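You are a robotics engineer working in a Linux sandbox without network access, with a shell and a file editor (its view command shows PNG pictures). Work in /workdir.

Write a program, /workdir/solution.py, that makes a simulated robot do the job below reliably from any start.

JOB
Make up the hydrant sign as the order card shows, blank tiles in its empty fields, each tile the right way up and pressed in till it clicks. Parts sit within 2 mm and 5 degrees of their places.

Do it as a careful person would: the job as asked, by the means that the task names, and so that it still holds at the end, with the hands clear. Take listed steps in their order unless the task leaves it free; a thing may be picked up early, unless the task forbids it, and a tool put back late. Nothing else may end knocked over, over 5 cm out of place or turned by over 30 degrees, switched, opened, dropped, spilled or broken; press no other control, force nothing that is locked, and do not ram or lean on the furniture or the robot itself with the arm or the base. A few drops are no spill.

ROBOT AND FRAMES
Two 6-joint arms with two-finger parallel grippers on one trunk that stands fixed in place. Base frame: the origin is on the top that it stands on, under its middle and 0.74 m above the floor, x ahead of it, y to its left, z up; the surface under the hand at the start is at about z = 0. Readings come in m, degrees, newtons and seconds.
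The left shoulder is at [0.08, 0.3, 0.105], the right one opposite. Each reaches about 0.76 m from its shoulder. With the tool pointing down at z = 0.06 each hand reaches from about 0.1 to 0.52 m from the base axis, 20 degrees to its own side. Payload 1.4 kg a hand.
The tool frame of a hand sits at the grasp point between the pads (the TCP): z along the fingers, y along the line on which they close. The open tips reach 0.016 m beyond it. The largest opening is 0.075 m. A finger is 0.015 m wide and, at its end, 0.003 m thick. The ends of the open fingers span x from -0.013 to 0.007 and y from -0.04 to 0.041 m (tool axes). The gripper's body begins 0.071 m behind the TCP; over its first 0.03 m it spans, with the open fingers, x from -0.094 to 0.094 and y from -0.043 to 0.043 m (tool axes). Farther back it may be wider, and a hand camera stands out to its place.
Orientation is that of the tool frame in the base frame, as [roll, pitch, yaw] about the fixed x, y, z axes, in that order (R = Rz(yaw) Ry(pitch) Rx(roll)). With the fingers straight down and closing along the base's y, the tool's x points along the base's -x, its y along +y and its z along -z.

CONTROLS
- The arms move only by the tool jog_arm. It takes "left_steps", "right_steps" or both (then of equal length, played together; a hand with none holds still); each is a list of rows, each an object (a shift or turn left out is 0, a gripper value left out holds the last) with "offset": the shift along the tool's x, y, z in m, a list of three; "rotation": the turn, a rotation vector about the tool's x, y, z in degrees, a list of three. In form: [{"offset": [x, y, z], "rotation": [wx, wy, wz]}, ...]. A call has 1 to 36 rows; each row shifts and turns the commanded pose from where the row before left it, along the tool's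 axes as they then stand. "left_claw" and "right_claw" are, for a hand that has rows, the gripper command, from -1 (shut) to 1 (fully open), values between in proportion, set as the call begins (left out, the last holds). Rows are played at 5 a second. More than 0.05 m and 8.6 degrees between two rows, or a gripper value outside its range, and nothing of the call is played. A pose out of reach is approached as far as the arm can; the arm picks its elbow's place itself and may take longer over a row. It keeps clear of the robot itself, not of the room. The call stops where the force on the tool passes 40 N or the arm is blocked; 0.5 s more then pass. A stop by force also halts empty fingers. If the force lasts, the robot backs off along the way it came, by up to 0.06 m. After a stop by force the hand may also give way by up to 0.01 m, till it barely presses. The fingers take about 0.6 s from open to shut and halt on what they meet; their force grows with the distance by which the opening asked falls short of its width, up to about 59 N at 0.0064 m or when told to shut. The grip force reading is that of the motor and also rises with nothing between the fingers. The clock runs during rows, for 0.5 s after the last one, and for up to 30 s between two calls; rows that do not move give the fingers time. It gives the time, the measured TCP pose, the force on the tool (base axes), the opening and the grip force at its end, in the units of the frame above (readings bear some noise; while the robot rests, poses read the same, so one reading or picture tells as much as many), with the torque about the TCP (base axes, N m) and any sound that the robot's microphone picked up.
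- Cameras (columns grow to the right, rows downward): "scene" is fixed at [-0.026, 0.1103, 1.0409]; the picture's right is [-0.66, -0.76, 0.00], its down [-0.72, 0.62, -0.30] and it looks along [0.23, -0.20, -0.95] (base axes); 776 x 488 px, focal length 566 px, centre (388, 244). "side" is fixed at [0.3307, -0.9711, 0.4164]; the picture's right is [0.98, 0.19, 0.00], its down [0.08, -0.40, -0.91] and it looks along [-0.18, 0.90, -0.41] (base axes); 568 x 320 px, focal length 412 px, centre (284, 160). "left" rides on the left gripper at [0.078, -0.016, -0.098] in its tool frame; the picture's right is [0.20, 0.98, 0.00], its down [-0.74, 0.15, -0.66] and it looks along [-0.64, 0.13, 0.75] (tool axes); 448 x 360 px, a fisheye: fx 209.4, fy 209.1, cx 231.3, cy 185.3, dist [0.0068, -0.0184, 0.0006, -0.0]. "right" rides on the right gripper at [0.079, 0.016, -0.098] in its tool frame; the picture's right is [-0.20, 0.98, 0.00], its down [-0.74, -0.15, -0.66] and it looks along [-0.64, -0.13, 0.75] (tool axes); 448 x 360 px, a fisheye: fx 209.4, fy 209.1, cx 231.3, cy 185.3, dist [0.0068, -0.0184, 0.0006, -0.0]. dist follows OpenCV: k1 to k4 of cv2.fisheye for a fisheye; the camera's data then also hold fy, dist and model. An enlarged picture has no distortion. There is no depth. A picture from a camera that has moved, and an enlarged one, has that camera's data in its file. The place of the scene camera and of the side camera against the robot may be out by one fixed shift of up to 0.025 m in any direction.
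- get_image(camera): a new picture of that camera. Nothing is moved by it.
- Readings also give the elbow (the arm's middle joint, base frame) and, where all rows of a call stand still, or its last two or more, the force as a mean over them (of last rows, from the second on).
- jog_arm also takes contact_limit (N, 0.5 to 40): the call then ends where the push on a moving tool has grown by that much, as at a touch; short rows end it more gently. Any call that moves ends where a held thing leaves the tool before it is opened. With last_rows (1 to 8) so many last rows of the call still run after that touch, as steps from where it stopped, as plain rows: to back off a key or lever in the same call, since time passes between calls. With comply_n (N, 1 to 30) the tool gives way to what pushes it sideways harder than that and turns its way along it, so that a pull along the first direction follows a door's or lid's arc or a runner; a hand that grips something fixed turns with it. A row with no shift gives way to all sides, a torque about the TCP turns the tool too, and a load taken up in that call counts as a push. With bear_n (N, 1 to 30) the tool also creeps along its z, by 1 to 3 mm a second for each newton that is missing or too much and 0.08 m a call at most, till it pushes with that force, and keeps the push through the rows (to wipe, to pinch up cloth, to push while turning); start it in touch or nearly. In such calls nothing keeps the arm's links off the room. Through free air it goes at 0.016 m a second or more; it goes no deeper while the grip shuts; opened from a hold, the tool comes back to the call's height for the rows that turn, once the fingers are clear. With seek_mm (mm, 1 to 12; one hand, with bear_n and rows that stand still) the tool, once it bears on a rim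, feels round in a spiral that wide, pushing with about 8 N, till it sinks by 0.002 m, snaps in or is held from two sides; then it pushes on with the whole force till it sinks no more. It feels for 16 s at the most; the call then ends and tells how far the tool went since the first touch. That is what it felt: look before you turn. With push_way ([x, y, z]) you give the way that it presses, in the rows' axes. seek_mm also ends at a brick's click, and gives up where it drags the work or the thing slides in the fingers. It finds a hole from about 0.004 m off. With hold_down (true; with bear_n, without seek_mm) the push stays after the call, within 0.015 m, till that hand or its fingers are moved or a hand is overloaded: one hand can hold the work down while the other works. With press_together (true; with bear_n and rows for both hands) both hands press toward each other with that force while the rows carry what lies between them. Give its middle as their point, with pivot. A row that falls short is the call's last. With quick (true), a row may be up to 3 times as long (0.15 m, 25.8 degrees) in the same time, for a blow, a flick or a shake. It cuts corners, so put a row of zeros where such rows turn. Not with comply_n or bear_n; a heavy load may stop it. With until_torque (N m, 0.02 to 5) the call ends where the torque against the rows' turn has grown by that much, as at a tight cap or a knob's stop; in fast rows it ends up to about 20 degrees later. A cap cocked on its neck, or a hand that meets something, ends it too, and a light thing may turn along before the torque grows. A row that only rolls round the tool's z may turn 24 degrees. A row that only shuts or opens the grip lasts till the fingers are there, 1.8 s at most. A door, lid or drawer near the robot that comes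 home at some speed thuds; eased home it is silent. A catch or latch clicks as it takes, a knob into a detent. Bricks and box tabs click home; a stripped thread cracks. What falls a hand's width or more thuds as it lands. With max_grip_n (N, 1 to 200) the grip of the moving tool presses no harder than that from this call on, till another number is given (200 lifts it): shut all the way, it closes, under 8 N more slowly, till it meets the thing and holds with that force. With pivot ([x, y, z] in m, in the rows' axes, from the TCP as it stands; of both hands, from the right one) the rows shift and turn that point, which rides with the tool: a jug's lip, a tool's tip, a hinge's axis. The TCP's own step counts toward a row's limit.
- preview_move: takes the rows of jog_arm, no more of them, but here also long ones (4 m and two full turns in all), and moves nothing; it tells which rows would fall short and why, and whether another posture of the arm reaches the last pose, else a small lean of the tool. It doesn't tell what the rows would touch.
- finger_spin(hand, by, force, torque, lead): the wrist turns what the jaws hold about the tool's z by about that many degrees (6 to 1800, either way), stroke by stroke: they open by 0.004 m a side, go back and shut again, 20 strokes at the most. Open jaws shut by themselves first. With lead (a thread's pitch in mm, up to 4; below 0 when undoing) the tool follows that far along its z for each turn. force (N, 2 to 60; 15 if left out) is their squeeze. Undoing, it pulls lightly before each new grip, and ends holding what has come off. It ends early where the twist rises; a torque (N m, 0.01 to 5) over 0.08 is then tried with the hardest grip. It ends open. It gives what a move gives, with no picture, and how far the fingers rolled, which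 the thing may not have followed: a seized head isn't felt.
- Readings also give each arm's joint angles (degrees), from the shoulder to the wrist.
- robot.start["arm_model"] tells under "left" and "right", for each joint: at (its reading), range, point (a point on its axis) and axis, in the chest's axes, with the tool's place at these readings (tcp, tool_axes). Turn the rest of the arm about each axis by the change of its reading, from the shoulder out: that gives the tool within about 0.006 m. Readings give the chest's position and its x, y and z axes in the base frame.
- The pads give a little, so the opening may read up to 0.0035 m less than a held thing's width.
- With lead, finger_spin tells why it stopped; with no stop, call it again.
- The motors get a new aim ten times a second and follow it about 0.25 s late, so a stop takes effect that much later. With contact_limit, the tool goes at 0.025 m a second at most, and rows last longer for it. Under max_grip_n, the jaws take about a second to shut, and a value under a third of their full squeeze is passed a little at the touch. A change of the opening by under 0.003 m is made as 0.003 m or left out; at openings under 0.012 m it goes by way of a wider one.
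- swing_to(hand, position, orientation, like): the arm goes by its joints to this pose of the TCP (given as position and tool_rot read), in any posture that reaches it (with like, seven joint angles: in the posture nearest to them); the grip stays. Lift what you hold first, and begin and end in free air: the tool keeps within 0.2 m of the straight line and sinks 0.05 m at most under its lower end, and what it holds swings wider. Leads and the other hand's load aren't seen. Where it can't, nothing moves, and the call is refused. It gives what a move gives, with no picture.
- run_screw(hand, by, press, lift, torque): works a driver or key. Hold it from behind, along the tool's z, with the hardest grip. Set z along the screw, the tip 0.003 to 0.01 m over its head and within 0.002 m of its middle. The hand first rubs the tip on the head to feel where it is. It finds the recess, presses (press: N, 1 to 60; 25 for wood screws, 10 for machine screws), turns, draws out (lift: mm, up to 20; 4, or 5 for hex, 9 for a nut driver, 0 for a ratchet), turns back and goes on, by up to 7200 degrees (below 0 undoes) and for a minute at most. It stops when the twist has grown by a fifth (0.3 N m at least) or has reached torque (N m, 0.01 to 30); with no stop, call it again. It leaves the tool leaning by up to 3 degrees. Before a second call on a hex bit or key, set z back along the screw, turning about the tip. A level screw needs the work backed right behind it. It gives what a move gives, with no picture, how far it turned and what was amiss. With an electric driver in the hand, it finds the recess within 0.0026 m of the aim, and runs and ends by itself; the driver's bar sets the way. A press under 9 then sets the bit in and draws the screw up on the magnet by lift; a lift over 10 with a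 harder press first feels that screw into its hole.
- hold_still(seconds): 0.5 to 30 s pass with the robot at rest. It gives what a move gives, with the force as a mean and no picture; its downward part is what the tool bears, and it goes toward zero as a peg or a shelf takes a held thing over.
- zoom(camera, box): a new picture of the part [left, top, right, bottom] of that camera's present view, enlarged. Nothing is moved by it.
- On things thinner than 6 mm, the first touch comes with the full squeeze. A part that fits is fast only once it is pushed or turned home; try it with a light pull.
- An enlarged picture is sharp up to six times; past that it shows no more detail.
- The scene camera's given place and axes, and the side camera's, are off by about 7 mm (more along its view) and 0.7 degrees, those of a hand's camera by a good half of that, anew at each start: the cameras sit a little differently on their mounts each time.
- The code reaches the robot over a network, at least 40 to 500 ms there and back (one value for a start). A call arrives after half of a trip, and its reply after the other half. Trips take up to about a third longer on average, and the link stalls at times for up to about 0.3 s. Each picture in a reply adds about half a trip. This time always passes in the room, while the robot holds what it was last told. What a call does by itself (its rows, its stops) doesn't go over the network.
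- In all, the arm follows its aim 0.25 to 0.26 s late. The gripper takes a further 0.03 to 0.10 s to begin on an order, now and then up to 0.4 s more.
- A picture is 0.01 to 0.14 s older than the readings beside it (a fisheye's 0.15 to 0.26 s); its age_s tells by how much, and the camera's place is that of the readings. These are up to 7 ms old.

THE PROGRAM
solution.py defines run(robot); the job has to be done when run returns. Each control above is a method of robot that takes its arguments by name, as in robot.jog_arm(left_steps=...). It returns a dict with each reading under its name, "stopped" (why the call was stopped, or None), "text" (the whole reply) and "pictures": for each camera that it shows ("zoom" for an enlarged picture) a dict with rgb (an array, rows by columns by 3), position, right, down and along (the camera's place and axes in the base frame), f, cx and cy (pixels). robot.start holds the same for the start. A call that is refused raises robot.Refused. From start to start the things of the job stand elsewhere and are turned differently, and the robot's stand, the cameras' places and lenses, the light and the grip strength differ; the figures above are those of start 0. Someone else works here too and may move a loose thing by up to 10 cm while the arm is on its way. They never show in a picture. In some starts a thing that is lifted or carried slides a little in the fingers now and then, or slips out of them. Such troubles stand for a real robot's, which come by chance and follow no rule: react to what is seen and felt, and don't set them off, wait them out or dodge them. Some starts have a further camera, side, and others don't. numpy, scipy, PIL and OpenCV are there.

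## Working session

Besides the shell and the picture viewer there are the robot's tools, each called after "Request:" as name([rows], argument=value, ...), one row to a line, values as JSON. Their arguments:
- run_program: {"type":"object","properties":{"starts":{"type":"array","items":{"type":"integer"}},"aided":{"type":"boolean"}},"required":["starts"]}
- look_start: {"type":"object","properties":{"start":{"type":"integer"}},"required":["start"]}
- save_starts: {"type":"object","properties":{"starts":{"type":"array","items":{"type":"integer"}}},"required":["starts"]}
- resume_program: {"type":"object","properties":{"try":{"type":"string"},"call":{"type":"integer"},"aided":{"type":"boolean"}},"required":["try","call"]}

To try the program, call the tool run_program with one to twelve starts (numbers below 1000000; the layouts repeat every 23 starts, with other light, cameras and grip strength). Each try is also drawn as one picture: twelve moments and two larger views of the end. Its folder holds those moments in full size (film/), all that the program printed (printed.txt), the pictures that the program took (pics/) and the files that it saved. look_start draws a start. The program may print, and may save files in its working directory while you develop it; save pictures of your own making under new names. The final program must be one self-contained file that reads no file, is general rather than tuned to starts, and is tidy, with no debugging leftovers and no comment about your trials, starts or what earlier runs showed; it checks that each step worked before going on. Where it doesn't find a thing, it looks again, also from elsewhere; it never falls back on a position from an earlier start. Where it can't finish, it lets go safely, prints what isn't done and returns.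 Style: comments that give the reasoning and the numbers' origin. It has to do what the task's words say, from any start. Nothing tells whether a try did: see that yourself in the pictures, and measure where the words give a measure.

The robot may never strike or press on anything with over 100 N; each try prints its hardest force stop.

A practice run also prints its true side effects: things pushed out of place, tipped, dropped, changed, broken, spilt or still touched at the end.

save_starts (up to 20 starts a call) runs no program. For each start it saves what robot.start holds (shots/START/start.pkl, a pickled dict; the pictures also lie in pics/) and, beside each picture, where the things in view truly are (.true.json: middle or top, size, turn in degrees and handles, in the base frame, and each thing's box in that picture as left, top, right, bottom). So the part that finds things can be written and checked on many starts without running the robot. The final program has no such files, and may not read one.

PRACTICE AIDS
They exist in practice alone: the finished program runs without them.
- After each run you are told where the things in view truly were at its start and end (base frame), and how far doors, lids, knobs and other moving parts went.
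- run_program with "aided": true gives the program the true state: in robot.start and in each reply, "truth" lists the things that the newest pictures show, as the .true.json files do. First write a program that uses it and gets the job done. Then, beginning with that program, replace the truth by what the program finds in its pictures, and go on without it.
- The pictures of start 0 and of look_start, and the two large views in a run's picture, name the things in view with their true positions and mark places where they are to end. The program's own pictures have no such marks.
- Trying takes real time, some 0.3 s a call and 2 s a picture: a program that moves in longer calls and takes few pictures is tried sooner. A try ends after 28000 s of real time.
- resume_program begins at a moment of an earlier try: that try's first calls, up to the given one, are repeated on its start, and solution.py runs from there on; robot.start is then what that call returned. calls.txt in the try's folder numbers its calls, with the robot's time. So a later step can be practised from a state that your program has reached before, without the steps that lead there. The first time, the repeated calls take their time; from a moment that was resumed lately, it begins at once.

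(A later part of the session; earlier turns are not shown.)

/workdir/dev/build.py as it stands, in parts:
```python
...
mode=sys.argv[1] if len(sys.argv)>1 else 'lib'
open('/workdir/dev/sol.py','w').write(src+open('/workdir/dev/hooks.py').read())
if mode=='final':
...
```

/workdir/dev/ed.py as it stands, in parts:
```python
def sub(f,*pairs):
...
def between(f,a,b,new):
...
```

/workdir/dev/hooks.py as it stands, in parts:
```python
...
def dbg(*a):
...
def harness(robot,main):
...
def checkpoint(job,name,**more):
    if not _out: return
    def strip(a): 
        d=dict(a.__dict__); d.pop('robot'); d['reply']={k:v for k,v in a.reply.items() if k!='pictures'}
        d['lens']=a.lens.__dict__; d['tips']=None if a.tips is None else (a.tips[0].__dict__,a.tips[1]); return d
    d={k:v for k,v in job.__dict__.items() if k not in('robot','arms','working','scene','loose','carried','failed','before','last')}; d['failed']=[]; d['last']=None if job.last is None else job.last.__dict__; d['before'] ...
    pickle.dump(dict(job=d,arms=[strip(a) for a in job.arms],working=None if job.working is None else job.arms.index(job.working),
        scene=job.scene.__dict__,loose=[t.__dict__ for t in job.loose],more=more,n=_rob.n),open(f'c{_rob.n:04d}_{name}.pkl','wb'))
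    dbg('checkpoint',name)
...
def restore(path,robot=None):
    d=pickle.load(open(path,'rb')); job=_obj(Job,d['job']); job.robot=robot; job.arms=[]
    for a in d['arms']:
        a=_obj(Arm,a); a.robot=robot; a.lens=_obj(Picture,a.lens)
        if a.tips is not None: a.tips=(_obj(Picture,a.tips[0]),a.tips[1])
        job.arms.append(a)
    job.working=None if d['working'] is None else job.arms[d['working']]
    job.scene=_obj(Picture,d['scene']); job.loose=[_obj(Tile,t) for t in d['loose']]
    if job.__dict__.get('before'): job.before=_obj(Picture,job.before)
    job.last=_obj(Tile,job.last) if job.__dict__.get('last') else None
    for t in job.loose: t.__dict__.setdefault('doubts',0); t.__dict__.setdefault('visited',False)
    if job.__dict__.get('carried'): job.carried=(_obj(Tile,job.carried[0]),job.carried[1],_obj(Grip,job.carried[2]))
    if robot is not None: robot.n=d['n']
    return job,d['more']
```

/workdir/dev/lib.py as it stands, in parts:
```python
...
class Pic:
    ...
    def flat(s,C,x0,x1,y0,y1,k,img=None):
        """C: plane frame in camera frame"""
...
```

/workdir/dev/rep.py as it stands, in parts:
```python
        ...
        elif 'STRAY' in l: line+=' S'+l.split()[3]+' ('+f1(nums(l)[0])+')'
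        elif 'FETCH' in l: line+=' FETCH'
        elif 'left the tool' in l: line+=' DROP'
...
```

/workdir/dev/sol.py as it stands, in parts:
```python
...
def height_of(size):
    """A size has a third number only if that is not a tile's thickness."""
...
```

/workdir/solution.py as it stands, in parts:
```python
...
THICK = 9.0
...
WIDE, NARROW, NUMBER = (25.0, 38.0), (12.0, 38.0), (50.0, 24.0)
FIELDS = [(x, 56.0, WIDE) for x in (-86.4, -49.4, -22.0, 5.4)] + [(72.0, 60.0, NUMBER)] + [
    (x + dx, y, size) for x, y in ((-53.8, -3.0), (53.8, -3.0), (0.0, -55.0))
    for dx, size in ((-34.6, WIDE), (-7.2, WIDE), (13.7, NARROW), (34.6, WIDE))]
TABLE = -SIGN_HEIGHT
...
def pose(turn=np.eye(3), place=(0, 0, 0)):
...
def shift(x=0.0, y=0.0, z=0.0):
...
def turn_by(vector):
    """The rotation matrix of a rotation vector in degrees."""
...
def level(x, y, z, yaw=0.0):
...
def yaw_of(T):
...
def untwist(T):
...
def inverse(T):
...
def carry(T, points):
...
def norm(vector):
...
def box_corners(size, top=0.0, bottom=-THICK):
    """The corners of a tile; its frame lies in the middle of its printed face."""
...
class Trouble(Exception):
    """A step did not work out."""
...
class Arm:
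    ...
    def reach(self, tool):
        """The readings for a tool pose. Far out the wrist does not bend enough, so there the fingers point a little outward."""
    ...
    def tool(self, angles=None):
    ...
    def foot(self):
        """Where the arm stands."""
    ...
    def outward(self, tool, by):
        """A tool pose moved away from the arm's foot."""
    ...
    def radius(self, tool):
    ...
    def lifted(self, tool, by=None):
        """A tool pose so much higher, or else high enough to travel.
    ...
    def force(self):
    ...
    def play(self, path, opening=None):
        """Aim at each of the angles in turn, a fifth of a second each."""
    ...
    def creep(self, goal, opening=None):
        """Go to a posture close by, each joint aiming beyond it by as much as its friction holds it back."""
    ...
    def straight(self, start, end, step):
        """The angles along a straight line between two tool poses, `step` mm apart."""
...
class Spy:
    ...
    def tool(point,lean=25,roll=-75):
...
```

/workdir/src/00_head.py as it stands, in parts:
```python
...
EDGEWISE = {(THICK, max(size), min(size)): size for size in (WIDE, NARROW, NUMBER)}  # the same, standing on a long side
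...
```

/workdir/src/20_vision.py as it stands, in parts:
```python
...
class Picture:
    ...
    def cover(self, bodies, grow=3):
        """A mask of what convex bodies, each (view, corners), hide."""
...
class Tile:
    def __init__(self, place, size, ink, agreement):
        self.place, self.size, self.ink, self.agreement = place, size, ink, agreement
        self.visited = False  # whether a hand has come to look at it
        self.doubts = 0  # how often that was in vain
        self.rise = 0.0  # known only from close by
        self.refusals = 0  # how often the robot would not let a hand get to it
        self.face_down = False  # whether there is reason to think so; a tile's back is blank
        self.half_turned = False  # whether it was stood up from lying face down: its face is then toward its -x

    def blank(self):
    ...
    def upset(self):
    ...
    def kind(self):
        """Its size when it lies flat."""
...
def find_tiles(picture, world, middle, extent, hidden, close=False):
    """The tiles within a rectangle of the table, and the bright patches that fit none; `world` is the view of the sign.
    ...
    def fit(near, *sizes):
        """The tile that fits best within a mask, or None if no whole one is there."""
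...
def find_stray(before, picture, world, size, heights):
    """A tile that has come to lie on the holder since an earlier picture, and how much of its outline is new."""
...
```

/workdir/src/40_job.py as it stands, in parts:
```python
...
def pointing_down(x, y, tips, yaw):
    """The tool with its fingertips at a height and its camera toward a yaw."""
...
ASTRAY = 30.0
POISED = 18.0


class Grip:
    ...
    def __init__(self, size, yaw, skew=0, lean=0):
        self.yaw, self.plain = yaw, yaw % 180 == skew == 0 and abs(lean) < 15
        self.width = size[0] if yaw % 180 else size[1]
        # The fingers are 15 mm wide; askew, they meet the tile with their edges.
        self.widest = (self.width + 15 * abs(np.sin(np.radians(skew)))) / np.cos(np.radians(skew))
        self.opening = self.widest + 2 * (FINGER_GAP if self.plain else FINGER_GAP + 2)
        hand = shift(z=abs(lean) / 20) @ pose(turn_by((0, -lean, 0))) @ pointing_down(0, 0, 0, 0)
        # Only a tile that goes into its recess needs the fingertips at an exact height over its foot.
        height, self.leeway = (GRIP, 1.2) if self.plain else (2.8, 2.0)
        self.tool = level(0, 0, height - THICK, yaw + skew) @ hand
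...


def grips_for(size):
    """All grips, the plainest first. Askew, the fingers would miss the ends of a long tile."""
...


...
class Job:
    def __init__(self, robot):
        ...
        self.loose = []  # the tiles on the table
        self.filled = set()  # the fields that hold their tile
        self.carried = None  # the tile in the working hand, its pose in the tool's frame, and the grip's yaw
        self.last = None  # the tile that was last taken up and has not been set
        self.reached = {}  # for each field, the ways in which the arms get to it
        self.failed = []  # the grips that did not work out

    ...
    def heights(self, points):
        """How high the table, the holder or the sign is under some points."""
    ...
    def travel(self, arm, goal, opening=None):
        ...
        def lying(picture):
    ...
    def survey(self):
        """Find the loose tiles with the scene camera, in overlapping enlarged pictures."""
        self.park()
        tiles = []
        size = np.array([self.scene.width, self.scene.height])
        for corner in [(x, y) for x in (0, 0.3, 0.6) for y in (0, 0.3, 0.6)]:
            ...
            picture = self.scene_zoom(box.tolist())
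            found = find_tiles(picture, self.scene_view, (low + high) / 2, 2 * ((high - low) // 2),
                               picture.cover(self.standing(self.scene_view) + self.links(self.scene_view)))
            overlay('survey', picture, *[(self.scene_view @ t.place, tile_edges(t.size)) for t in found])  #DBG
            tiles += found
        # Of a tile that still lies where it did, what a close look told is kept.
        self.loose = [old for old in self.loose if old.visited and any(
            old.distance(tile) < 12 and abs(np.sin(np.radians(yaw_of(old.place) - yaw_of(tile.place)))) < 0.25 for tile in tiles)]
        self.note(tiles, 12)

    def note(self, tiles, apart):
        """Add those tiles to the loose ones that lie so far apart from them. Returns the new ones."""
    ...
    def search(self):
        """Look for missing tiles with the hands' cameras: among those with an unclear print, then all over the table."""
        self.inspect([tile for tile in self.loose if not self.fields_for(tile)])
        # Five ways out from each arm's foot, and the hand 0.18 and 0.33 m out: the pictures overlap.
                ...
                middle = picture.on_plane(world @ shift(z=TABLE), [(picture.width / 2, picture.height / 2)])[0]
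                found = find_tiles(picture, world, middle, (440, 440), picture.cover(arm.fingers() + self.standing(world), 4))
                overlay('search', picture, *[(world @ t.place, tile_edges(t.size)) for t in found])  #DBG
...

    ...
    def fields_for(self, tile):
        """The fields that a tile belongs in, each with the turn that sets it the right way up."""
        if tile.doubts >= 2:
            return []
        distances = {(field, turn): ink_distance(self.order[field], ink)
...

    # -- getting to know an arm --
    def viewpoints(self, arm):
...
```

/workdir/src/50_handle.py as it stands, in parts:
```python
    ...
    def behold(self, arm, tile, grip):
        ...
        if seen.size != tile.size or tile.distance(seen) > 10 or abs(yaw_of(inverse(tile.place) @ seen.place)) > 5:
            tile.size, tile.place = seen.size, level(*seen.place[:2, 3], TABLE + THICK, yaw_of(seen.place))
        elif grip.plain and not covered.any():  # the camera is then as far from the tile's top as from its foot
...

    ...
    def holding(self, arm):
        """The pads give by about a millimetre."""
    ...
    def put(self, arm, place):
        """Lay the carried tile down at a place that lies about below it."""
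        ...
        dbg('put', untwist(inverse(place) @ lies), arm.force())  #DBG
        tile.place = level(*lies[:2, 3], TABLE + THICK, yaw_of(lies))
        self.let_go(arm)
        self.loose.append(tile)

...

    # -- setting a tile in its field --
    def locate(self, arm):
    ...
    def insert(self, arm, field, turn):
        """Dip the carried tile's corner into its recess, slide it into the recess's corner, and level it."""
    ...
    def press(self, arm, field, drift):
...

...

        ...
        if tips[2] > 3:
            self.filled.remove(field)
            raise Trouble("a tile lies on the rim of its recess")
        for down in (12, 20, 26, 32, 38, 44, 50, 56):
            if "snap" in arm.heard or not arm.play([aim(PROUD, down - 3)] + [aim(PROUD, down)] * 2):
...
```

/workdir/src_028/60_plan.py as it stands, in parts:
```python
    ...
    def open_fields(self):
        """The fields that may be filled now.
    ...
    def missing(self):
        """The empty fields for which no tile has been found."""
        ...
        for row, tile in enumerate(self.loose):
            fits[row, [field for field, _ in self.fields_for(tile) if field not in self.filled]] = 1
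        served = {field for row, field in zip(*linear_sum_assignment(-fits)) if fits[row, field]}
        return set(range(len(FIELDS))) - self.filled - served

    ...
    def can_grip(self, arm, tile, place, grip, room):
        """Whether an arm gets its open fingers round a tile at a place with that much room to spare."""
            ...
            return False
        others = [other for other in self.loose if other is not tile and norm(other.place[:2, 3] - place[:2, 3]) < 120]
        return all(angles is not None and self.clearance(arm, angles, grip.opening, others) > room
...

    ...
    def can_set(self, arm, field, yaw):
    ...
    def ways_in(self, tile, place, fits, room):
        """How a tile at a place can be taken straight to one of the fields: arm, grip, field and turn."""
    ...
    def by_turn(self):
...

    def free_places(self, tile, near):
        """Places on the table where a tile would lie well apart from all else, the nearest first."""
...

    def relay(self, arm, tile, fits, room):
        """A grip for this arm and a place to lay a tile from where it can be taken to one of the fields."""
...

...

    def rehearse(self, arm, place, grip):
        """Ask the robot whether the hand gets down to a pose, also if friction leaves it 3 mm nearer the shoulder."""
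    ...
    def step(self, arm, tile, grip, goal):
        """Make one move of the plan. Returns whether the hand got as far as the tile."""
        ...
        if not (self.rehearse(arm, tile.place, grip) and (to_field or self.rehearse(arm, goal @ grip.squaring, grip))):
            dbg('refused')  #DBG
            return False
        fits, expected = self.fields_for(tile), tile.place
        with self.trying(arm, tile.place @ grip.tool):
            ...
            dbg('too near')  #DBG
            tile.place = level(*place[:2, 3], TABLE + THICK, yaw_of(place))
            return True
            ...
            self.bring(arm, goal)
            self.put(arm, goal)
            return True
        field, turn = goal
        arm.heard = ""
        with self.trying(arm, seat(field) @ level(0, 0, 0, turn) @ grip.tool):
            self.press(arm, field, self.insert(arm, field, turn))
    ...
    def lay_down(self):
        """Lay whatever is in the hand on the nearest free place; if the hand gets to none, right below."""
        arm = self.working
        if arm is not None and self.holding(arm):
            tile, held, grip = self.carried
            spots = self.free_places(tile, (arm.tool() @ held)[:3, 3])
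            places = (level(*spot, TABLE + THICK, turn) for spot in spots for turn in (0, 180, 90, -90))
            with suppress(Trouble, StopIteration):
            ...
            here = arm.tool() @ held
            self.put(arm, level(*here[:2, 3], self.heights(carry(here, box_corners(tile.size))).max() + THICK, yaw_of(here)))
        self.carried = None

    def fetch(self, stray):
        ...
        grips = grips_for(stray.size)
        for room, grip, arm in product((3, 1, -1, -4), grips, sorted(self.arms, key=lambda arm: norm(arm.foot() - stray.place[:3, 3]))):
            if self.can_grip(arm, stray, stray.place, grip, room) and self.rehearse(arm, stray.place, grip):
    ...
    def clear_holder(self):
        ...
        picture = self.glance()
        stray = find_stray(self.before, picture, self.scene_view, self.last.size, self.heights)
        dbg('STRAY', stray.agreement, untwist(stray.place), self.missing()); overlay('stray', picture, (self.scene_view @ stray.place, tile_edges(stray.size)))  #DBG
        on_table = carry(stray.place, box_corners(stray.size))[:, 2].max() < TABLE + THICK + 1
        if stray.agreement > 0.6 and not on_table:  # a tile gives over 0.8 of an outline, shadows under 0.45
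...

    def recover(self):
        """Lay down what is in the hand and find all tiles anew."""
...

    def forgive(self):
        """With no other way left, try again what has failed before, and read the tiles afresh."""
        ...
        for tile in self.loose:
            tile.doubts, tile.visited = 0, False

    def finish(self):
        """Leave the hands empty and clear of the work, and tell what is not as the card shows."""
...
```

View /workdir/view/m.jpg

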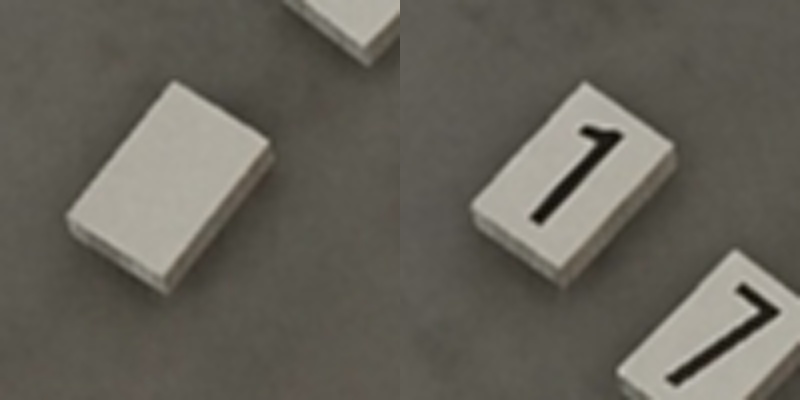

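```bash
cd /workdir && cat > /tmp/e5.py <<'EOF'
import sys
sys.path.insert(0,'dev')
from ed import *
sub('src/20_vision.py',
('''        self.half_turned = False  # whether it was stood up from lying face down: its face is then toward its -x
''',''))
sub('src/40_job.py',
('shift(z=abs(lean) / 20)','shift(z=abs(lean) / 14)'),
('''def grips_for(size):''','''class Roll(Grip):
    """A grip by a tile's ends, to swing it toward the camera's side so far that it falls on to its next face."""

    def __init__(self, size, yaw):
        self.size, across = size, min(size[:2])
        # Two fifths of the way from its tipping point to a quarter turn. That is 78 degrees at most: just what
        # the table leaves between the rack behind the fingers (26) and the camera before them (52).
        self.angle = 36 + 0.6 * np.degrees(np.arctan2(across, height_of(size)))
        super().__init__(size, yaw, 0, self.angle / 3)
        # Held near the edge that comes up, the tile lifts the camera farther off the table.
        self.tool = pose(place=turn_by((0, 0, yaw))[:, 0] * (3.5 - across / 2)) @ self.tool

    def swung(self, place):
        """The pose of the tile when it is swung, with its lowest edge on the table at a place."""
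        swung = place @ pose(turn_by(self.angle * turn_by((0, 0, self.yaw))[:, 1]))
        return shift(z=TABLE - carry(swung, box_corners(self.size))[:, 2].min()) @ swung


class Rake:
    """The shut fingertips over a point of the table: rolled, and leaning so that they point toward the arm's foot."""

    opening = 0.0

    def __init__(self, height, outward, roll, lean):
        hand = level(0, 0, height + abs(lean) / 14, np.degrees(np.arctan2(outward[1], outward[0])))
        self.tool = hand @ pose(turn_by((0, lean, 0))) @ pointing_down(0, 0, 0, 180 + roll)


def grips_for(size):'''),
('''        self.filled = set()''','''        self.patches = []  # what is white on the table but fits no tile
        self.filled = set()'''),
('''        self.reached = {}''','''        self.lost = []  # where tiles have slipped from the fingers
        self.swung = None  # the pose in which a tile was last let go to roll it over
        self.reached = {}'''),
('''        tiles = []
        size = np.array([self.scene.width''','''        tiles, self.patches = [], []
        size = np.array([self.scene.width'''),
('''            found = find_tiles(picture, self.scene_view, (low + high) / 2, 2 * ((high - low) // 2),
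                               picture.cover(''','''            found, patches = find_tiles(picture, self.scene_view, (low + high) / 2, 2 * ((high - low) // 2),
                                        picture.cover('''),
('''            tiles += found
''','''            tiles += found
            self.patches += patches
'''),
('if old.visited and any(','if (old.visited or old.face_down) and any('),
('''        self.note(tiles, 12)
''','''        self.note(tiles, 12)
        dbg('survey', [(t.size, t.place[:2, 3].round(), round(t.agreement, 2)) for t in self.patches + [t for t in self.loose if t.upset()]])  #DBG
'''),
('found = find_tiles(picture, world, middle, (440','found, _ = find_tiles(picture, world, middle, (440'),
('if not self.fields_for(tile)])','if self.unclear(tile)])'),
('''        if tile.doubts >= 2:
''','''        if tile.doubts >= 2 or tile.upset():
'''),
('''    # -- getting to know an arm --''','''    def unclear(self, tile):
        return tile.doubts >= 2 or not (tile.upset() or self.fields_for(tile))

    # -- getting to know an arm --'''),
)
sub('src/50_handle.py',
('found = find_tiles(','found, _ = find_tiles('),
('tile.size, tile.place = seen.size, level(*seen.place[:2, 3], TABLE + THICK, yaw_of(seen.place))','tile.size, tile.place = seen.size, lying(seen.size, seen.place)'),
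('''        tile.place = level(*lies[:2, 3], TABLE + THICK, yaw_of(lies))
''','''        tile.place = lying(tile.size, lies)
'''),
('''            self.filled.remove(field)
            raise Trouble("a tile does not snap in")''','''            self.filled.remove(field)
            self.last.face_down = True
            raise Trouble("a tile does not snap in")'''),
('''    # -- setting a tile in its field --''','''    def rake(self, tile, height):
        """Push a tile toward free ground with the fingertips so high over the table. Returns whether a hand could."""
        middle = tile.place[:3, 3] * (1, 1, 0) + (0, 0, TABLE)
        free = self.free_places(tile, middle)[0] - middle[:2]
        ways = sorted((turn_by((0, 0, heading))[:, 0] for heading in range(0, 360, 20)), key=lambda way: -way[:2] @ free)
        # Rolled aside and leaning, the hand gets to within 60 mm of its arm's axis; upright and unrolled, to 150.
        hands = (0, 0), (-60, 0), (60, 0), (-60, 15), (60, 15), (-75, 30), (45, 30), (0, -35)
        for way, (roll, lean), arm in product(ways, hands, self.nearest_arms(tile)):
            rake = Rake(height, middle - arm.foot(), roll, lean)
            behind = np.abs(way @ tile.place[:3, :2]) @ tile.size[:2] / 2 + 14  # half a finger, and 6 mm for errors
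            start, end, ahead = (pose(place=middle + far * way) for far in (-behind, 35, 65))
            if all(self.can_grip(arm, tile, place, rake, 2) for place in (start, end, ahead)) and self.rehearse(arm, start, rake):
                dbg('RAKE', arm.name, tile.size, middle, way, height, roll, lean)  #DBG
                start, end = start @ rake.tool, end @ rake.tool
                self.failed.append((arm, start))  # another time, another stroke
                self.loose = [other for other in self.loose if other is not tile]
                self.travel(arm, arm.reach(arm.lifted(start)), 0)
                arm.play([arm.reach(arm.lifted(start, POISED))] * 2)
                arm.creep(arm.reach(start))
                arm.play(arm.straight(start, end, 3))
                dbg('raked', untwist(inverse(end) @ arm.tool()), arm.force())  #DBG
                arm.play([arm.reach(arm.outward(shift(z=6) @ arm.tool(), 3))] * 2)
                return True
        return False

    # -- setting a tile in its field --'''),
)
sub('src/60_plan.py',
('''            fits[row, [field for field, _ in self.fields_for(tile) if field not in self.filled]] = 1
''','''            fits[row] = [tile.upset() and size == tile.kind() for _, _, size in FIELDS]  # it may be any tile of its size
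            fits[row, [field for field, _ in self.fields_for(tile)]] = 1
        fits[:, list(self.filled)] = 0
'''),
('place[:2, 3]) < 120]','place[:2, 3]) < 200]'),
('''    def free_places(self''','''    def nearest_arms(self, tile):
        return sorted(self.arms, key=lambda arm: arm.radius(tile.place))

    def free_places(self'''),
('sorted(self.arms, key=lambda arm: norm(arm.foot() - stray.place[:3, 3]))','self.nearest_arms(stray)'),
('''            dbg('refused')  #DBG
''','''            dbg('refused')  #DBG
            tile.refusals += 1
'''),
('tile.place = level(*place[:2, 3], TABLE + THICK, yaw_of(place))','tile.place = lying(tile.size, place)'),
('''            self.put(arm, goal)
''','''            self.put(arm, goal)
            if isinstance(grip, Roll):  # how it has fallen remains to be seen
                self.swung = goal
                self.loose.remove(tile)
'''),
('''        if arm is not None and self.holding(arm):
''','''        if arm is not None and self.carried and not self.holding(arm):
            self.lost.append(arm.tool()[:2, 3])
        elif arm is not None and self.carried:
'''),
('places = (level(*spot, TABLE + THICK, turn) for spot in spots','places = (lying(tile.size, level(*spot, 0, turn)) for spot in spots'),
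('''            self.put(arm, level(*here[:2, 3], self.heights(carry(here, box_corners(tile.size))).max() + THICK, yaw_of(here)))
''','''            self.put(arm, shift(z=self.heights(carry(here, box_corners(tile.size))).max() - TABLE) @ lying(tile.size, here))
'''),
('''        stray = find_stray(self.before, picture, self.scene_view, self.last.size, self.heights)
''','''        flat, edgewise = (find_stray(self.before, picture, self.scene_view, size, self.heights)
                          for size in (self.last.kind(), next(size for size in EDGEWISE if EDGEWISE[size] == self.last.kind())))
        stray = edgewise if edgewise.agreement > flat.agreement + 0.1 else flat
        stray.face_down = self.last.face_down
        dbg('strays', flat.agreement, edgewise.agreement)  #DBG
'''),
('.max() < TABLE + THICK + 1','.max() < TABLE + height_of(stray.size) + 1'),
('tile.doubts, tile.visited = 0, False','tile.doubts, tile.refusals, tile.visited = 0, 0, False'),
)
between('src/60_plan.py','    def relay(self','    def rehearse(self','''    def relay(self, arm, tile, room, takers, will_do):
        """A grip for this arm, and a place to lay a tile that will do for one of the takers, even if it lies 10 degrees off."""
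        grips = (grip for grip in grips_for(tile.size) if self.can_grip(arm, tile, tile.place, grip, room))
        grips = list(islice(grips, 4))
        for spot in self.free_places(tile, tile.place[:3, 3]) if grips and takers else []:
            if norm(spot - arm.foot()[:2]) > 470 or min(norm(spot - other.foot()[:2]) for other in takers) > 470:
                continue
            for turn in (0, 180, 45, -45, 135, -135, 90, -90):
                place = lying(tile.size, level(*spot, 0, turn))
                grip = next((grip for grip in grips if self.can_grip(arm, tile, place @ grip.squaring, grip, 8)), None)
                if grip and all(will_do(place @ level(0, 0, 0, off)) for off in (0, -10, 10)):
                    return arm, tile, grip, place
        return None

    def due(self):
        """The tiles for the open fields, each with its fields and turns."""
        now = self.open_fields()
        due = [(tile, [fit for fit in self.fields_for(tile) if fit[0] in now]) for tile in self.loose]
        return [(tile, fits) for tile, fits in due if fits]

    def plan(self):
        """The next move: arm, tile, grip, and a field with the tile's turn or else a place."""
        due = [(tile, fits) for tile, fits in self.due() if tile.refusals < REFUSALS]
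        for room in (3, 1, -1):
            ways = [(tile, fits, list(self.ways_in(tile, tile.place, fits, room))) for tile, fits in due]
            direct = {field for _, _, options in ways for _, _, field, _ in options}
            for arm in self.by_turn():
                for tile, _, options in ways:
                    for other, grip, field, turn in options:
                        if other is arm:
                            return arm, tile, grip, (field, turn)
                for tile, fits, options in ways:
                    if not (options or direct.issuperset(field for field, _ in fits)):
                        setters = [other for other in self.arms
                                   if any(self.can_set(other, field, yaw) for field, _ in fits for yaw in (0, 180))]
                        move = self.relay(arm, tile, room, setters, lambda place: any(self.ways_in(tile, place, fits, 8)))
                        if move:
                            return move
        # Rolling needs much room, so it waits till few tiles are left.
        return next(filter(None, (self.plan_roll(tile) for tile in self.loose
                                  if tile.upset() and tile.doubts < 2 and tile.refusals < REFUSALS)), None)

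    def rolls(self, tile, place, room):
        """The arms and grips that can roll a tile at a place. One that was just stood up has to go on the same way round."""
        onward = tile.size in EDGEWISE and self.swung is not None and norm((place - self.swung)[:2, 3]) < ASTRAY
        for arm, yaw in product(self.nearest_arms(tile), (90, 270) if tile.size == NUMBER else (0, 180)):
            grip = Roll(tile.size, yaw)
            backward = onward and (place @ level(0, 0, 0, yaw))[:3, 0] @ self.swung[:3, 2] < 0
            if not backward and self.can_grip(arm, tile, place, grip, room):
                yield arm, grip

    def plan_roll(self, tile):
        """A move that rolls a tile on by a quarter turn, or else one that lays it where that can be done."""
        for arm, grip in self.rolls(tile, tile.place, 1):
            for spot, turn in product(self.free_places(tile, tile.place[:3, 3])[:100], range(0, 360, 45)):
                place = lying(tile.size, level(*spot, 0, yaw_of(tile.place) + turn))
                if all(self.can_grip(arm, tile, stop, grip, 8) for stop in (grip.swung(place), place)):
                    return arm, tile, grip, grip.swung(place)
        return next(filter(None, (self.relay(arm, tile, 1, [arm], lambda place: any(self.rolls(tile, place, 8)))
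                                  for arm in self.nearest_arms(tile))), None)

''')
between('src/60_plan.py','    def recover(self):','    def forgive(self):','''    def suspect(self, known):
        """A blank too many, where a printed tile is missing, is that tile's back: the one that lies where none did before."""
        for size in {FIELDS[field][2] for field in self.missing()}:
            blanks = [tile for tile in self.loose if tile.size == size and tile.blank() and not tile.upset() and tile.doubts < 2]
            if len(blanks) > len({field for tile in blanks for field, _ in self.fields_for(tile)} - self.filled):
                max(blanks, key=lambda tile: min(map(tile.distance, known), default=0)).face_down = True
                dbg('SUSPECT', [t.place[:2, 3] for t in self.loose if t.face_down])  #DBG

    def recover(self):
        """Lay down what is in the hand and find all tiles anew."""
        self.lay_down()
        known = list(self.loose)
        self.survey()
        for look in (self.clear_holder, self.search):
            look()
            self.suspect(known)

    def loosen(self, height):
        """Rake a tile that no grip takes out of its corner, or one that fell on another off it. Returns whether a hand did."""
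        stuck = [tile for tile, _ in self.due()] + [tile for tile in self.loose if tile.upset()]
        strokes = [(tile, THICK / 2) for tile in stuck if norm(self.free_places(tile, tile.place[:3, 3])[0] - tile.place[:2, 3]) > 20]
        if self.missing():
            heaps = [tile for tile in self.loose if self.unclear(tile)] + self.patches
            strokes += [(heap, height) for heap in heaps if any(norm(heap.place[:2, 3] - spot) < 150 for spot in self.lost)]
        return any(self.rake(*stroke) for stroke in strokes)

    def make_up(self):
        """Fill the fields. Four moves a tile, and a mishap with every one, are more than a good run needs."""
        moves, troubles, unsure = 0, 0, False
        while len(self.filled) < len(FIELDS):
            try:
                if unsure:
                    self.recover()
                    # The first stroke passes over flat tiles, the later ones go lower.
                    if not (self.plan() or self.loosen(THICK + 3 - 3 * (self.strokes % 3))):
                        self.forgive()
                        troubles += 3
                move = self.plan()
                if move is None:
                    raise Trouble("no tile for an open field is in reach")
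                unsure = False
                moves += 1 if self.step(*move) else 0.05
            except (Trouble, self.robot.Refused) as trouble:
                dbg('TROUBLE', trouble); checkpoint(self, 'trouble')  #DBG
                troubles, unsure = troubles + 1, True
                if troubles > 20:
                    raise
            if moves > 4 * len(FIELDS):
                raise Trouble("the tiles are moved about without getting any further")

''')
sub('src/60_plan.py',
('''                    # The first stroke passes over flat tiles, the later ones go lower.
                    if not (self.plan() or self.loosen(THICK + 3 - 3 * (self.strokes % 3))):''','''                    if not (self.plan() or self.loosen()):'''),
('def loosen(self, height):','def loosen(self):'),
('''            heaps = [tile for''','''            height = THICK + 3 - 3 * (self.strokes % 3)  # the first stroke passes over flat tiles, the next ones go lower
            heaps = [tile for'''))
sub('src/40_job.py',('POISED = 18.0\n','POISED = 18.0\nREFUSALS = 20\n'),
('''        self.reached = {}''','''        self.strokes = 0  # how often a hand has raked
        self.reached = {}'''))
sub('src/50_handle.py',('''                self.failed.append((arm, start))  # another time, another stroke
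''','''                self.failed.append((arm, start))  # another time, another stroke
                self.strokes += 1
'''))
sub('dev/hooks.py',("'failed','before','last')}","'failed','before','last','patches')}"),
("    for t in job.loose: t.__dict__.setdefault('doubts',0); t.__dict__.setdefault('visited',False)\n",
 "    for k,v in dict(patches=[],lost=[],swung=None,strokes=0).items(): job.__dict__.setdefault(k,v)\n    for k,v in dict(doubts=0,visited=False,refusals=0,face_down=False).items(): setattr(Tile,k,v)\n"))
sub('dev/rep.py',("        elif 'FETCH' in l","        elif 'RAKE' in l or 'SUSPECT' in l: line+=' '+l.split()[2]\n        elif 'FETCH' in l"))
EOF
python3 /tmp/e5.py && cat > dev/xres.py <<'EOF'
def main(robot):
    job,_=restore('CKPT',robot)
    try: job.make_up()
    except Exception: dbg('Error',traceback.format_exc())
    job.finish(); dbg('FILLED',len(job.filled))
def run(robot): harness(robot,main)
EOF
cat > dev/res.sh <<'EOF'
#!/bin/bash
sed "s#CKPT#/workdir/$1#" ${2:-dev/xres.py} > /tmp/tail.py && python3 dev/build.py /tmp/tail.py && python3 -m pyflakes solution.py 2>/dev/null | head
EOF
chmod +x dev/res.sh; dev/res.sh runs/028_start51/c0644_set13.pkl
```

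```text
(no output)
```

Request:
resume_program(try="028_start51", call=644)

```text
start 51: the program ran to its end; ended at 1332 s after 246 calls; force stops 0; side effects: none; picture: runs/031_start51/film.png
truly, at the start (base frame, m): letter tile middle [0.087, -0.141, 0.005], turned 157.0 degrees; digit tile middle [0.302, 0.272, 0.005], turned -104.0 degrees; digit tile middle [0.421, -0.223, 0.005], turned -50.0 degrees; digit tile middle [0.19, 0.164, 0.005], turned -76.0 degrees; number tile middle [0.435, -0.289, 0.005], turned -163.0 degrees; digit tile middle [0.399, -0.394, 0.005], turned 31.0 degrees; digit tile middle [0.325, 0.173, 0.005], turned -88.0 degrees; comma tile middle [0.117, 0.365, 0.005], turned 139.0 degrees; digit tile middle [0.303, -0.31, 0.005], turned -113.0 degrees; blank tile middle [0.278, -0.238, 0.005], turned -128.0 degrees; blank tile middle [0.456, 0.22, 0.005], turned -71.0 degrees; narrow blank tile middle [0.188, -0.236, 0.005], turned -12.0 degrees; blank tile middle [0.142, 0.219, 0.005], turned -103.0 degrees; blank tile middle [0.281, 0.325, 0.005], turned -92.0 degrees; digit tile middle [0.385, 0.252, 0.005], turned -109.0 degrees; comma tile middle [0.301, -0.374, 0.005], turned -156.0 degrees
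truly, at the end (base frame, m): letter tile middle [0.374, 0.067, 0.017], turned -90.0 degrees; digit tile middle [0.374, 0.03, 0.017], turned -90.0 degrees; digit tile middle [0.374, 0.002, 0.017], turned -90.0 degrees; digit tile middle [0.374, -0.025, 0.017], turned -90.0 degrees; number tile middle [0.378, -0.092, 0.017], turned -90.0 degrees; digit tile middle [0.315, 0.069, 0.017], turned -90.0 degrees; digit tile middle [0.315, 0.041, 0.017], turned -90.0 degrees; comma tile middle [0.263, -0.034, 0.017], turned -90.0 degrees; digit tile middle [0.315, -0.001, 0.017], turned -90.0 degrees; blank tile middle [0.315, -0.067, 0.017], turned -90.0 degrees; blank tile middle [0.315, -0.039, 0.017], turned -90.0 degrees; narrow blank tile middle [0.315, -0.088, 0.017], turned 89.0 degrees; blank tile middle [0.263, 0.015, 0.017], turned 90.0 degrees; blank tile middle [0.315, -0.109, 0.017], turned 90.0 degrees; digit tile middle [0.263, -0.013, 0.017], turned -89.0 degrees; comma tile middle [0.315, 0.02, 0.017], turned -90.0 degrees
Done: every tile has snapped in, and the sign reads as the card does.
```

```bash
cd /workdir && python3 dev/rep.py runs/031_start51 | cut -c1-250; grep -E "RAKE|raked|survey|Error|File|line" runs/031_start51/out.txt | cut -c1-250; grep -c refused runs/031_start51/out.txt
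```

```text
== runs/031_start51
 !665 no tile for an open field is in reach RAKE !688 no tile for an open field is in reach
699 R20 l12 g0 (15, 180)
715 R28 l12 g270 (-434,-190)->(-482,-116) [-19.6 -19.6 -88.4]
733 R28 l12 g0 (15, 180) n1 z-12.0 |h2 0.1 -0.2 0.7 -0.5 -0.3 t1.2
765 R28 l25 g0 (14, 180) n1 z-12.2 |h2 -0.0 -0.1 0.7 -0.6 0.3 t1.1
799 R28 l25 g0 (13, 180)
807 R29 l25 g0 (16, 180) n1 z-10.3 |h2 0.0 -0.2 1.2 -0.6 -0.3 t1.4
839 R29 l25 g90 (-241,-176)->(-142,-151) [0.0 0.0 90.0]
859 R29 l25 g180 (13, 0) n1 z-11.2 |h1 -0.3 0.0 1.9 -0.7 0.4 t1.4
[890 1332s] FILLED 17
[890 1332s] real 231.69 cpu 22.53
[676 1012s] survey []
[682 1020s] RAKE left (12.0, 38.0) [-385.21 -205.78  -16.3 ] [-0.94  0.34  0.  ] 4.5 45 30
[687 1034s] raked [ 6.3   2.03 -0.92 -0.17  0.82  0.11] [ 1.8  -0.22  1.  ]
[699 1041s] survey [((9.0, 38.0, 12.0), array([ -25., -273.]), np.float64(0.39))]
29
```

```bash
cd /workdir && ls runs/028_start58/c*set16*; dev/res.sh $(ls runs/028_start58/c*set16*)
```

```text
runs/028_start58/c0929_set16.pkl
```

Request:
resume_program(try="028_start58", call=929)

```text
start 58: the program ran to its end; ended at 2416 s after 622 calls; force stops 0; side effects: none; picture: runs/032_start58/film.png
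truly, at the start (base frame, m): letter tile middle [0.206, -0.347, 0.005], turned -112.0 degrees; digit tile middle [0.313, 0.263, 0.005], turned -62.0 degrees; digit tile middle [0.383, -0.277, 0.005], turned -92.0 degrees; digit tile middle [0.118, 0.023, 0.005], turned -109.0 degrees; number tile middle [0.451, -0.403, 0.005], turned 114.0 degrees; digit tile middle [0.386, -0.349, 0.005], turned -160.0 degrees; digit tile middle [0.258, 0.127, 0.005], turned -80.0 degrees; comma tile middle [0.236, 0.178, 0.005], turned -90.0 degrees; digit tile middle [0.285, -0.313, 0.005], turned -92.0 degrees; blank tile middle [0.291, -0.254, 0.005], turned -84.0 degrees; blank tile middle [0.392, 0.178, 0.005], turned -78.0 degrees; narrow blank tile middle [0.212, -0.28, 0.005], turned 117.0 degrees; blank tile middle [0.168, 0.187, 0.005], turned -97.0 degrees; blank tile middle [0.455, 0.215, 0.005], turned -102.0 degrees; digit tile middle [0.185, 0.127, 0.005], turned -100.0 degrees; comma tile middle [0.24, -0.48, 0.005], turned 136.0 degrees
truly, at the end (base frame, m): letter tile middle [0.265, -0.395, 0.005], turned 89.0 degrees; digit tile middle [0.315, 0.019, 0.017], turned -91.0 degrees; digit tile middle [0.374, -0.048, 0.017], turned -89.0 degrees; digit tile middle [0.374, -0.075, 0.017], turned -90.0 degrees; number tile middle [0.378, -0.142, 0.017], turned -90.0 degrees; digit tile middle [0.374, -0.021, 0.017], turned -90.0 degrees; digit tile middle [0.315, -0.009, 0.017], turned -89.0 degrees; comma tile middle [0.315, -0.03, 0.017], turned -90.0 degrees; digit tile middle [0.315, -0.051, 0.017], turned -89.0 degrees; blank tile middle [0.315, -0.117, 0.017], turned -90.0 degrees; blank tile middle [0.315, -0.089, 0.017], turned -89.0 degrees;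 narrow blank tile middle [0.315, -0.138, 0.017], turned 90.0 degrees; blank tile middle [0.315, -0.159, 0.017], turned 91.0 degrees; blank tile middle [0.263, -0.035, 0.017], turned 90.0 degrees; digit tile middle [0.263, -0.063, 0.017], turned -90.0 degrees; comma tile middle [0.263, -0.084, 0.017], turned -90.0 degrees
Not done: fields [1], counted in reading order, are not as the card shows.
```

```bash
cd /workdir && python3 dev/rep.py runs/032_start58 | cut -c1-250; grep -E "RAKE|raked|survey|Error|File|line|put|seen|near |SHORT" runs/032_start58/out.txt | cut -c1-200 | head -50; ls runs/032_start58/o* | grep -v -E "survey|search" | xargs -n1 basename | tr '\n' ' '
```

```text
== runs/032_start58
 !929 no tile for an open field is in reach !1022 no tile for an open field is in reach
1033 R0 r9 g0 (288,-37)->(287,-37) [0.0 -16.0 0.0] !1051 no tile for an open field is in reach S0.28 (4.4 -99.1 9.0 0.0 0.0 98.0) SUSPECT
1063 R0 r25 g0 (293,-36)->(287,-37) [0.0 -26.0 0.0] !1078 the right arm was stopped on its way S0.28 (-51.6 99.4 9.0 -0.0 -0.0 -177.9)
1097 R0 r25 g0 (326,-56)->(327,-57) [0.0 -26.0 0.0] !1111 the right arm was stopped on its way S0.27 (-70.8 -97.5 9.0 0.0 0.0 89.7)
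1130 R0 r25 g0 (327,-54)->(327,-57) [0.0 -26.0 0.0] !1144 the right arm was stopped on its way S0.28 (-45.6 96.0 9.0 0.0 0.0 179.3)
1163 R0 r25 g0 (327,-54)->(327,-57) [0.0 -26.0 0.0] !1177 the right arm was stopped on its way S0.39 (82.0 122.7 8.7 0.0 0.0 36.3)
1196 R0 r25 g0 (327,-54)->(327,-57) [0.0 -26.0 0.0] !1210 the right arm was stopped on its way S0.39 (-89.8 89.9 25.0 0.0 0.0 165.1)
1229 R0 r25 g0 (326,-54)->(327,-57) [0.0 -26.0 0.0] !1243 the right arm was stopped on its way S0.28 (-99.7 107.9 6.0 -14.8 37.3 133.3)
1262 R0 r25 g0 (326,-55)->(327,-57) [0.0 -26.0 0.0] !1275 the right arm was stopped on its way S0.38 (-111.5 74.0 25.0 0.0 0.0 -0.4)
1294 R0 r25 g0 (326,-55)->(327,-57) [0.0 -26.0 0.0] !1308 the right arm was stopped on its way S0.28 (-99.5 109.8 5.0 -28.1 8.0 29.3)
1327 R0 r25 g0 (327,-54)->(327,-57) [0.0 -26.0 0.0] !1340 the right arm was stopped on its way S0.41 (77.4 120.2 8.7 0.0 0.0 132.7)
1359 R0 r25 g0 (326,-53)->(327,-57) [0.0 -26.0 0.0] !1373 the right arm was stopped on its way S0.39 (-121.1 27.7 25.0 0.0 0.0 34.3)
1392 R0 r25 g0 (327,-53)->(327,-57) [0.0 -26.0 0.0] !1406 the right arm was stopped on its way S0.26 (-97.7 116.7 2.0 1.0 39.2 172.7)
1425 R0 r25 g0 (325,-55)->(327,-57) [0.0 -26.0 0.0] !1439 the right arm was stopped on its way S0.28 (-69.3 99.3 9.0 0.0 0.0 92.6)
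1458 R0 r25 g0 (326,-54)->(327,-57) [0.0 -26.0 0.0] !1471 the right arm was stopped on its way S0.38 (67.7 93.6 25.0 0.0 0.0 5.7)
1490 R0 r25 g0 (326,-53)->(327,-57) [0.0 -26.0 0.0] !1504 the right arm was stopped on its way S0.4 (-10.2 43.8 30.0 0.0 0.0 65.5)
1523 R0 r25 g0 (326,-55)->(327,-57) [0.0 -26.0 0.0] !1537 the right arm was stopped on its way
[1537 2394s] Error Traceback (most recent call last):
[1548 2415s] FILLED 16
[1548 2415s] real 758.8 cpu 133.95
[937 0s] survey []
[1033 1602s] survey [((9.0, 38.0, 25.0), array([288., -37.]), np.float64(0.9))]
[1040 1615s] seen 0.76 [-2.68  1.47 -2.94  0.    0.1   1.12] (9.0, 38.0, 25.0) rise 0.0
[1043 1618s] near 0.0 0.86 place [290.4  -40.3    5.15  -0.47   0.17 143.83] off [-0.43  0.09 -0.24 -0.11 -0.19 -0.07]
[1048 1628s] put [ 2.18  1.61  0.06  0.12 -0.51  0.15] [-0.29 -0.46  4.95]
[1062 1638s] survey []
[1071 1658s] seen 1.0 [ 2.11 -1.71  0.98 -0.   -0.    0.14] (25.0, 38.0) rise 0.0
[1074 1662s] near 0.0 1.0 place [295.27 -38.38  -6.7   -0.    -0.01   7.42] off [ 0.15  0.73 -0.26 -0.21  0.22  0.13]
[1077 1670s] SHORT time_s: 1669.9
[1082 1680s] put [-2.05  0.58 -0.49  0.09  0.49  0.07] [-0.88 -0.22  5.29]
[1096 1694s] survey [((25.0, 38.0), array([326., -56.]), np.float64(0.99))]
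[1104 1713s] seen 1.0 [ 0.36 -0.53  0.89  0.   -0.    0.07] (25.0, 38.0) rise 0.0
[1107 1717s] near 0.0 1.0 place [325.24 -56.91  -6.69  -0.    -0.01  -0.1 ] off [ 0.03 -0.29 -0.7  -0.15  0.21  0.29]
[1110 1724s] SHORT time_s: 1724.1
[1115 1733s] put [-1.36  0.86 -0.38 -0.01  0.31  0.12] [ 0.1  -0.43  6.05]
[1129 1746s] survey [((25.0, 38.0), array([327., -54.]), np.float64(0.99))]
[1137 1764s] seen 1.0 [ 0.92 -0.1   1.01  0.   -0.    0.25] (25.0, 38.0) rise 0.0
[1140 1768s] near 0.0 1.0 place [327.32 -54.48  -6.69  -0.    -0.01  -0.31] off [-0.97 -0.65  0.37 -0.18  0.35  0.11]
[1143 1775s] SHORT time_s: 1775.0
[1148 1783s] put [-1.25  0.87 -0.44  0.28  0.33 -0.02] [-1.72 -1.22  7.72]
[1162 1797s] survey [((25.0, 38.0), array([327., -54.]), np.float64(0.99))]
[1170 1816s] seen 1.0 [ 0.73  0.67  0.69  0.   -0.    0.34] (25.0, 38.0) rise 0.0
[1173 1820s] near 0.0 1.0 place [327.87 -54.75  -6.67  -0.    -0.01  -0.32] off [-0.1   0.54  0.03 -0.02  0.12  0.05]
[1176 1828s] SHORT time_s: 1827.5
[1181 1836s] put [-1.42  0.85 -0.4   0.18  0.58  0.01] [-0.57 -0.48  5.75]
[1195 1850s] survey [((25.0, 38.0), array([327., -54.]), np.float64(0.99))]
[1203 1869s] seen 1.0 [ 0.25 -0.19  0.64  0.   -0.    0.3 ] (25.0, 38.0) rise 0.0
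[1206 1873s] near 0.0 1.0 place [326.02 -54.12  -6.6   -0.    -0.01  -0.27] off [ 0.33 -0.06 -0.54  0.09  0.19  0.07]
[1209 1880s] SHORT time_s: 1879.5
[1214 1888s] put [-2.14  0.8  -0.28  0.27  0.53  0.03] [-0.42  0.03  4.82]
[1228 1902s] survey [((25.0, 38.0), array([326., -54.]), np.float64(0.99))]
[1236 1921s] seen 1.0 [ 0.96 -0.06  1.21  0.   -0.   -0.29] (25.0, 38.0) rise 0.0
[1239 1924s] near 0.0 1.0 place [326.68 -54.92  -6.67  -0.    -0.01  -0.52] off [-0.24  0.13 -0.42  0.1   0.15 -0.  ]
[1242 1931s] SHORT time_s: 1931.4
[1247 1940s] put [-1.46  0.58 -0.07  0.28  0.63 -0.16] [-1.29 -0.09  5.89]
[1261 1954s] survey [((25.0, 38.0), array([326., -55.]), np.float64(0.99))]
[1269 1972s] seen 1.0 [ 0.27  0.56  1.01  0.   -0.    0.15] (25.0, 38.0) rise 0.0
[1272 1976s] near 0.0 1.0 place [326.14 -55.37  -6.65  -0.    -0.01  -0.36] off [-0.41 -0.39  0.55 -0.26  0.3   0.05]
[1275 1983s] SHORT time_s: 1983.1
[1279 1991s] put [-2.3   0.52 -0.61  0.21  0.7  -0.1 ] [-1.16 -0.02  5.25]
[1293 2005s] survey [((25.0, 38.0), array([326., -55.]), np.float64(0.99))]
[1301 2023s] seen 1.0 [ 0.7   0.31  1.1   0.   -0.    0.21] (25.0, 38.0) rise 0.0
[1304 2027s] near 0.0 1.0 place [326.17 -55.33  -6.7   -0.    -0.01  -0.36] off [-0.4   0.23 -0.82  0.02  0.46  0.28]
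[1307 2034s] SHORT time_s: 2033.7
[1312 2042s] put [-1.26  1.34 -0.1   0.11  0.44 -0.14] [-0.94  0.29  5.28]
[1326 2056s] survey [((25.0, 38.0), array([327., -54.]), np.float64(0.99))]
[1334 2075s] seen 1.0 [ 0.28  0.45  0.89 -0.   -0.    0.24] (25.0, 38.0) rise 0.0
[1337 2078s] near 0.0 1.0 place [326.77 -54.28  -6.38  -0.    -0.01  -0.56] off [-0.44 -0.67 -0.93 -0.41  0.17  0.5 ]
[1340 2085s] SHORT time_s: 2085.3
[1344 2093s] put [-1.49  1.59  0.08  0.26  0.21  0.03] [-0.93  0.17  7.01]
o1040_tiles.jpg o1043_near.jpg o1063_glance.jpg o1063_stray.jpg o1071_tiles.jpg o1074_near.jpg o1097_glance.jpg o1097_stray.jpg o1104_tiles.jpg o1107_near.jpg o1130_glance.jpg o1130_stray.jpg o1137_tiles.jpg o1140_near.jpg o1163_glance.jpg o1163_stray.jpg o1170_tiles.jpg o1173_near.jpg o1196_glance.jpg o1196_stray.jpg o1203_tiles.jpg o1206_near.jpg o1229_glance.jpg o1229_stray.jpg o1236_tiles.jpg o1239_near.jpg o1262_glance.jpg o1262_stray.jpg o1269_tiles.jpg o1272_near.jpg o1294_glance.jpg o1294_stray.jpg o1301_tiles.jpg o1304_near.jpg o1327_glance.jpg o1327_stray.jpg o1334_tiles.jpg o1337_near.jpg o1359_glance.jpg o1359_stray.jpg o1366_tiles.jpg o1369_near.jpg o1392_glance.jpg o1392_stray.jpg o1399_tiles.jpg o1402_near.jpg o1425_glance.jpg o1425_stray.jpg o1432_tiles.jpg o1435_near.jpg o1458_glance.jpg o1458_stray.jpg o1465_tiles.jpg o1468_near.jpg o1490_glance.jpg o1490_stray.jpg o1497_tiles.jpg o1500_near.jpg o1523_glance.jpg o1523_stray.jpg o1530_tiles.jpg o1533_near.jpg out.txt 
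```

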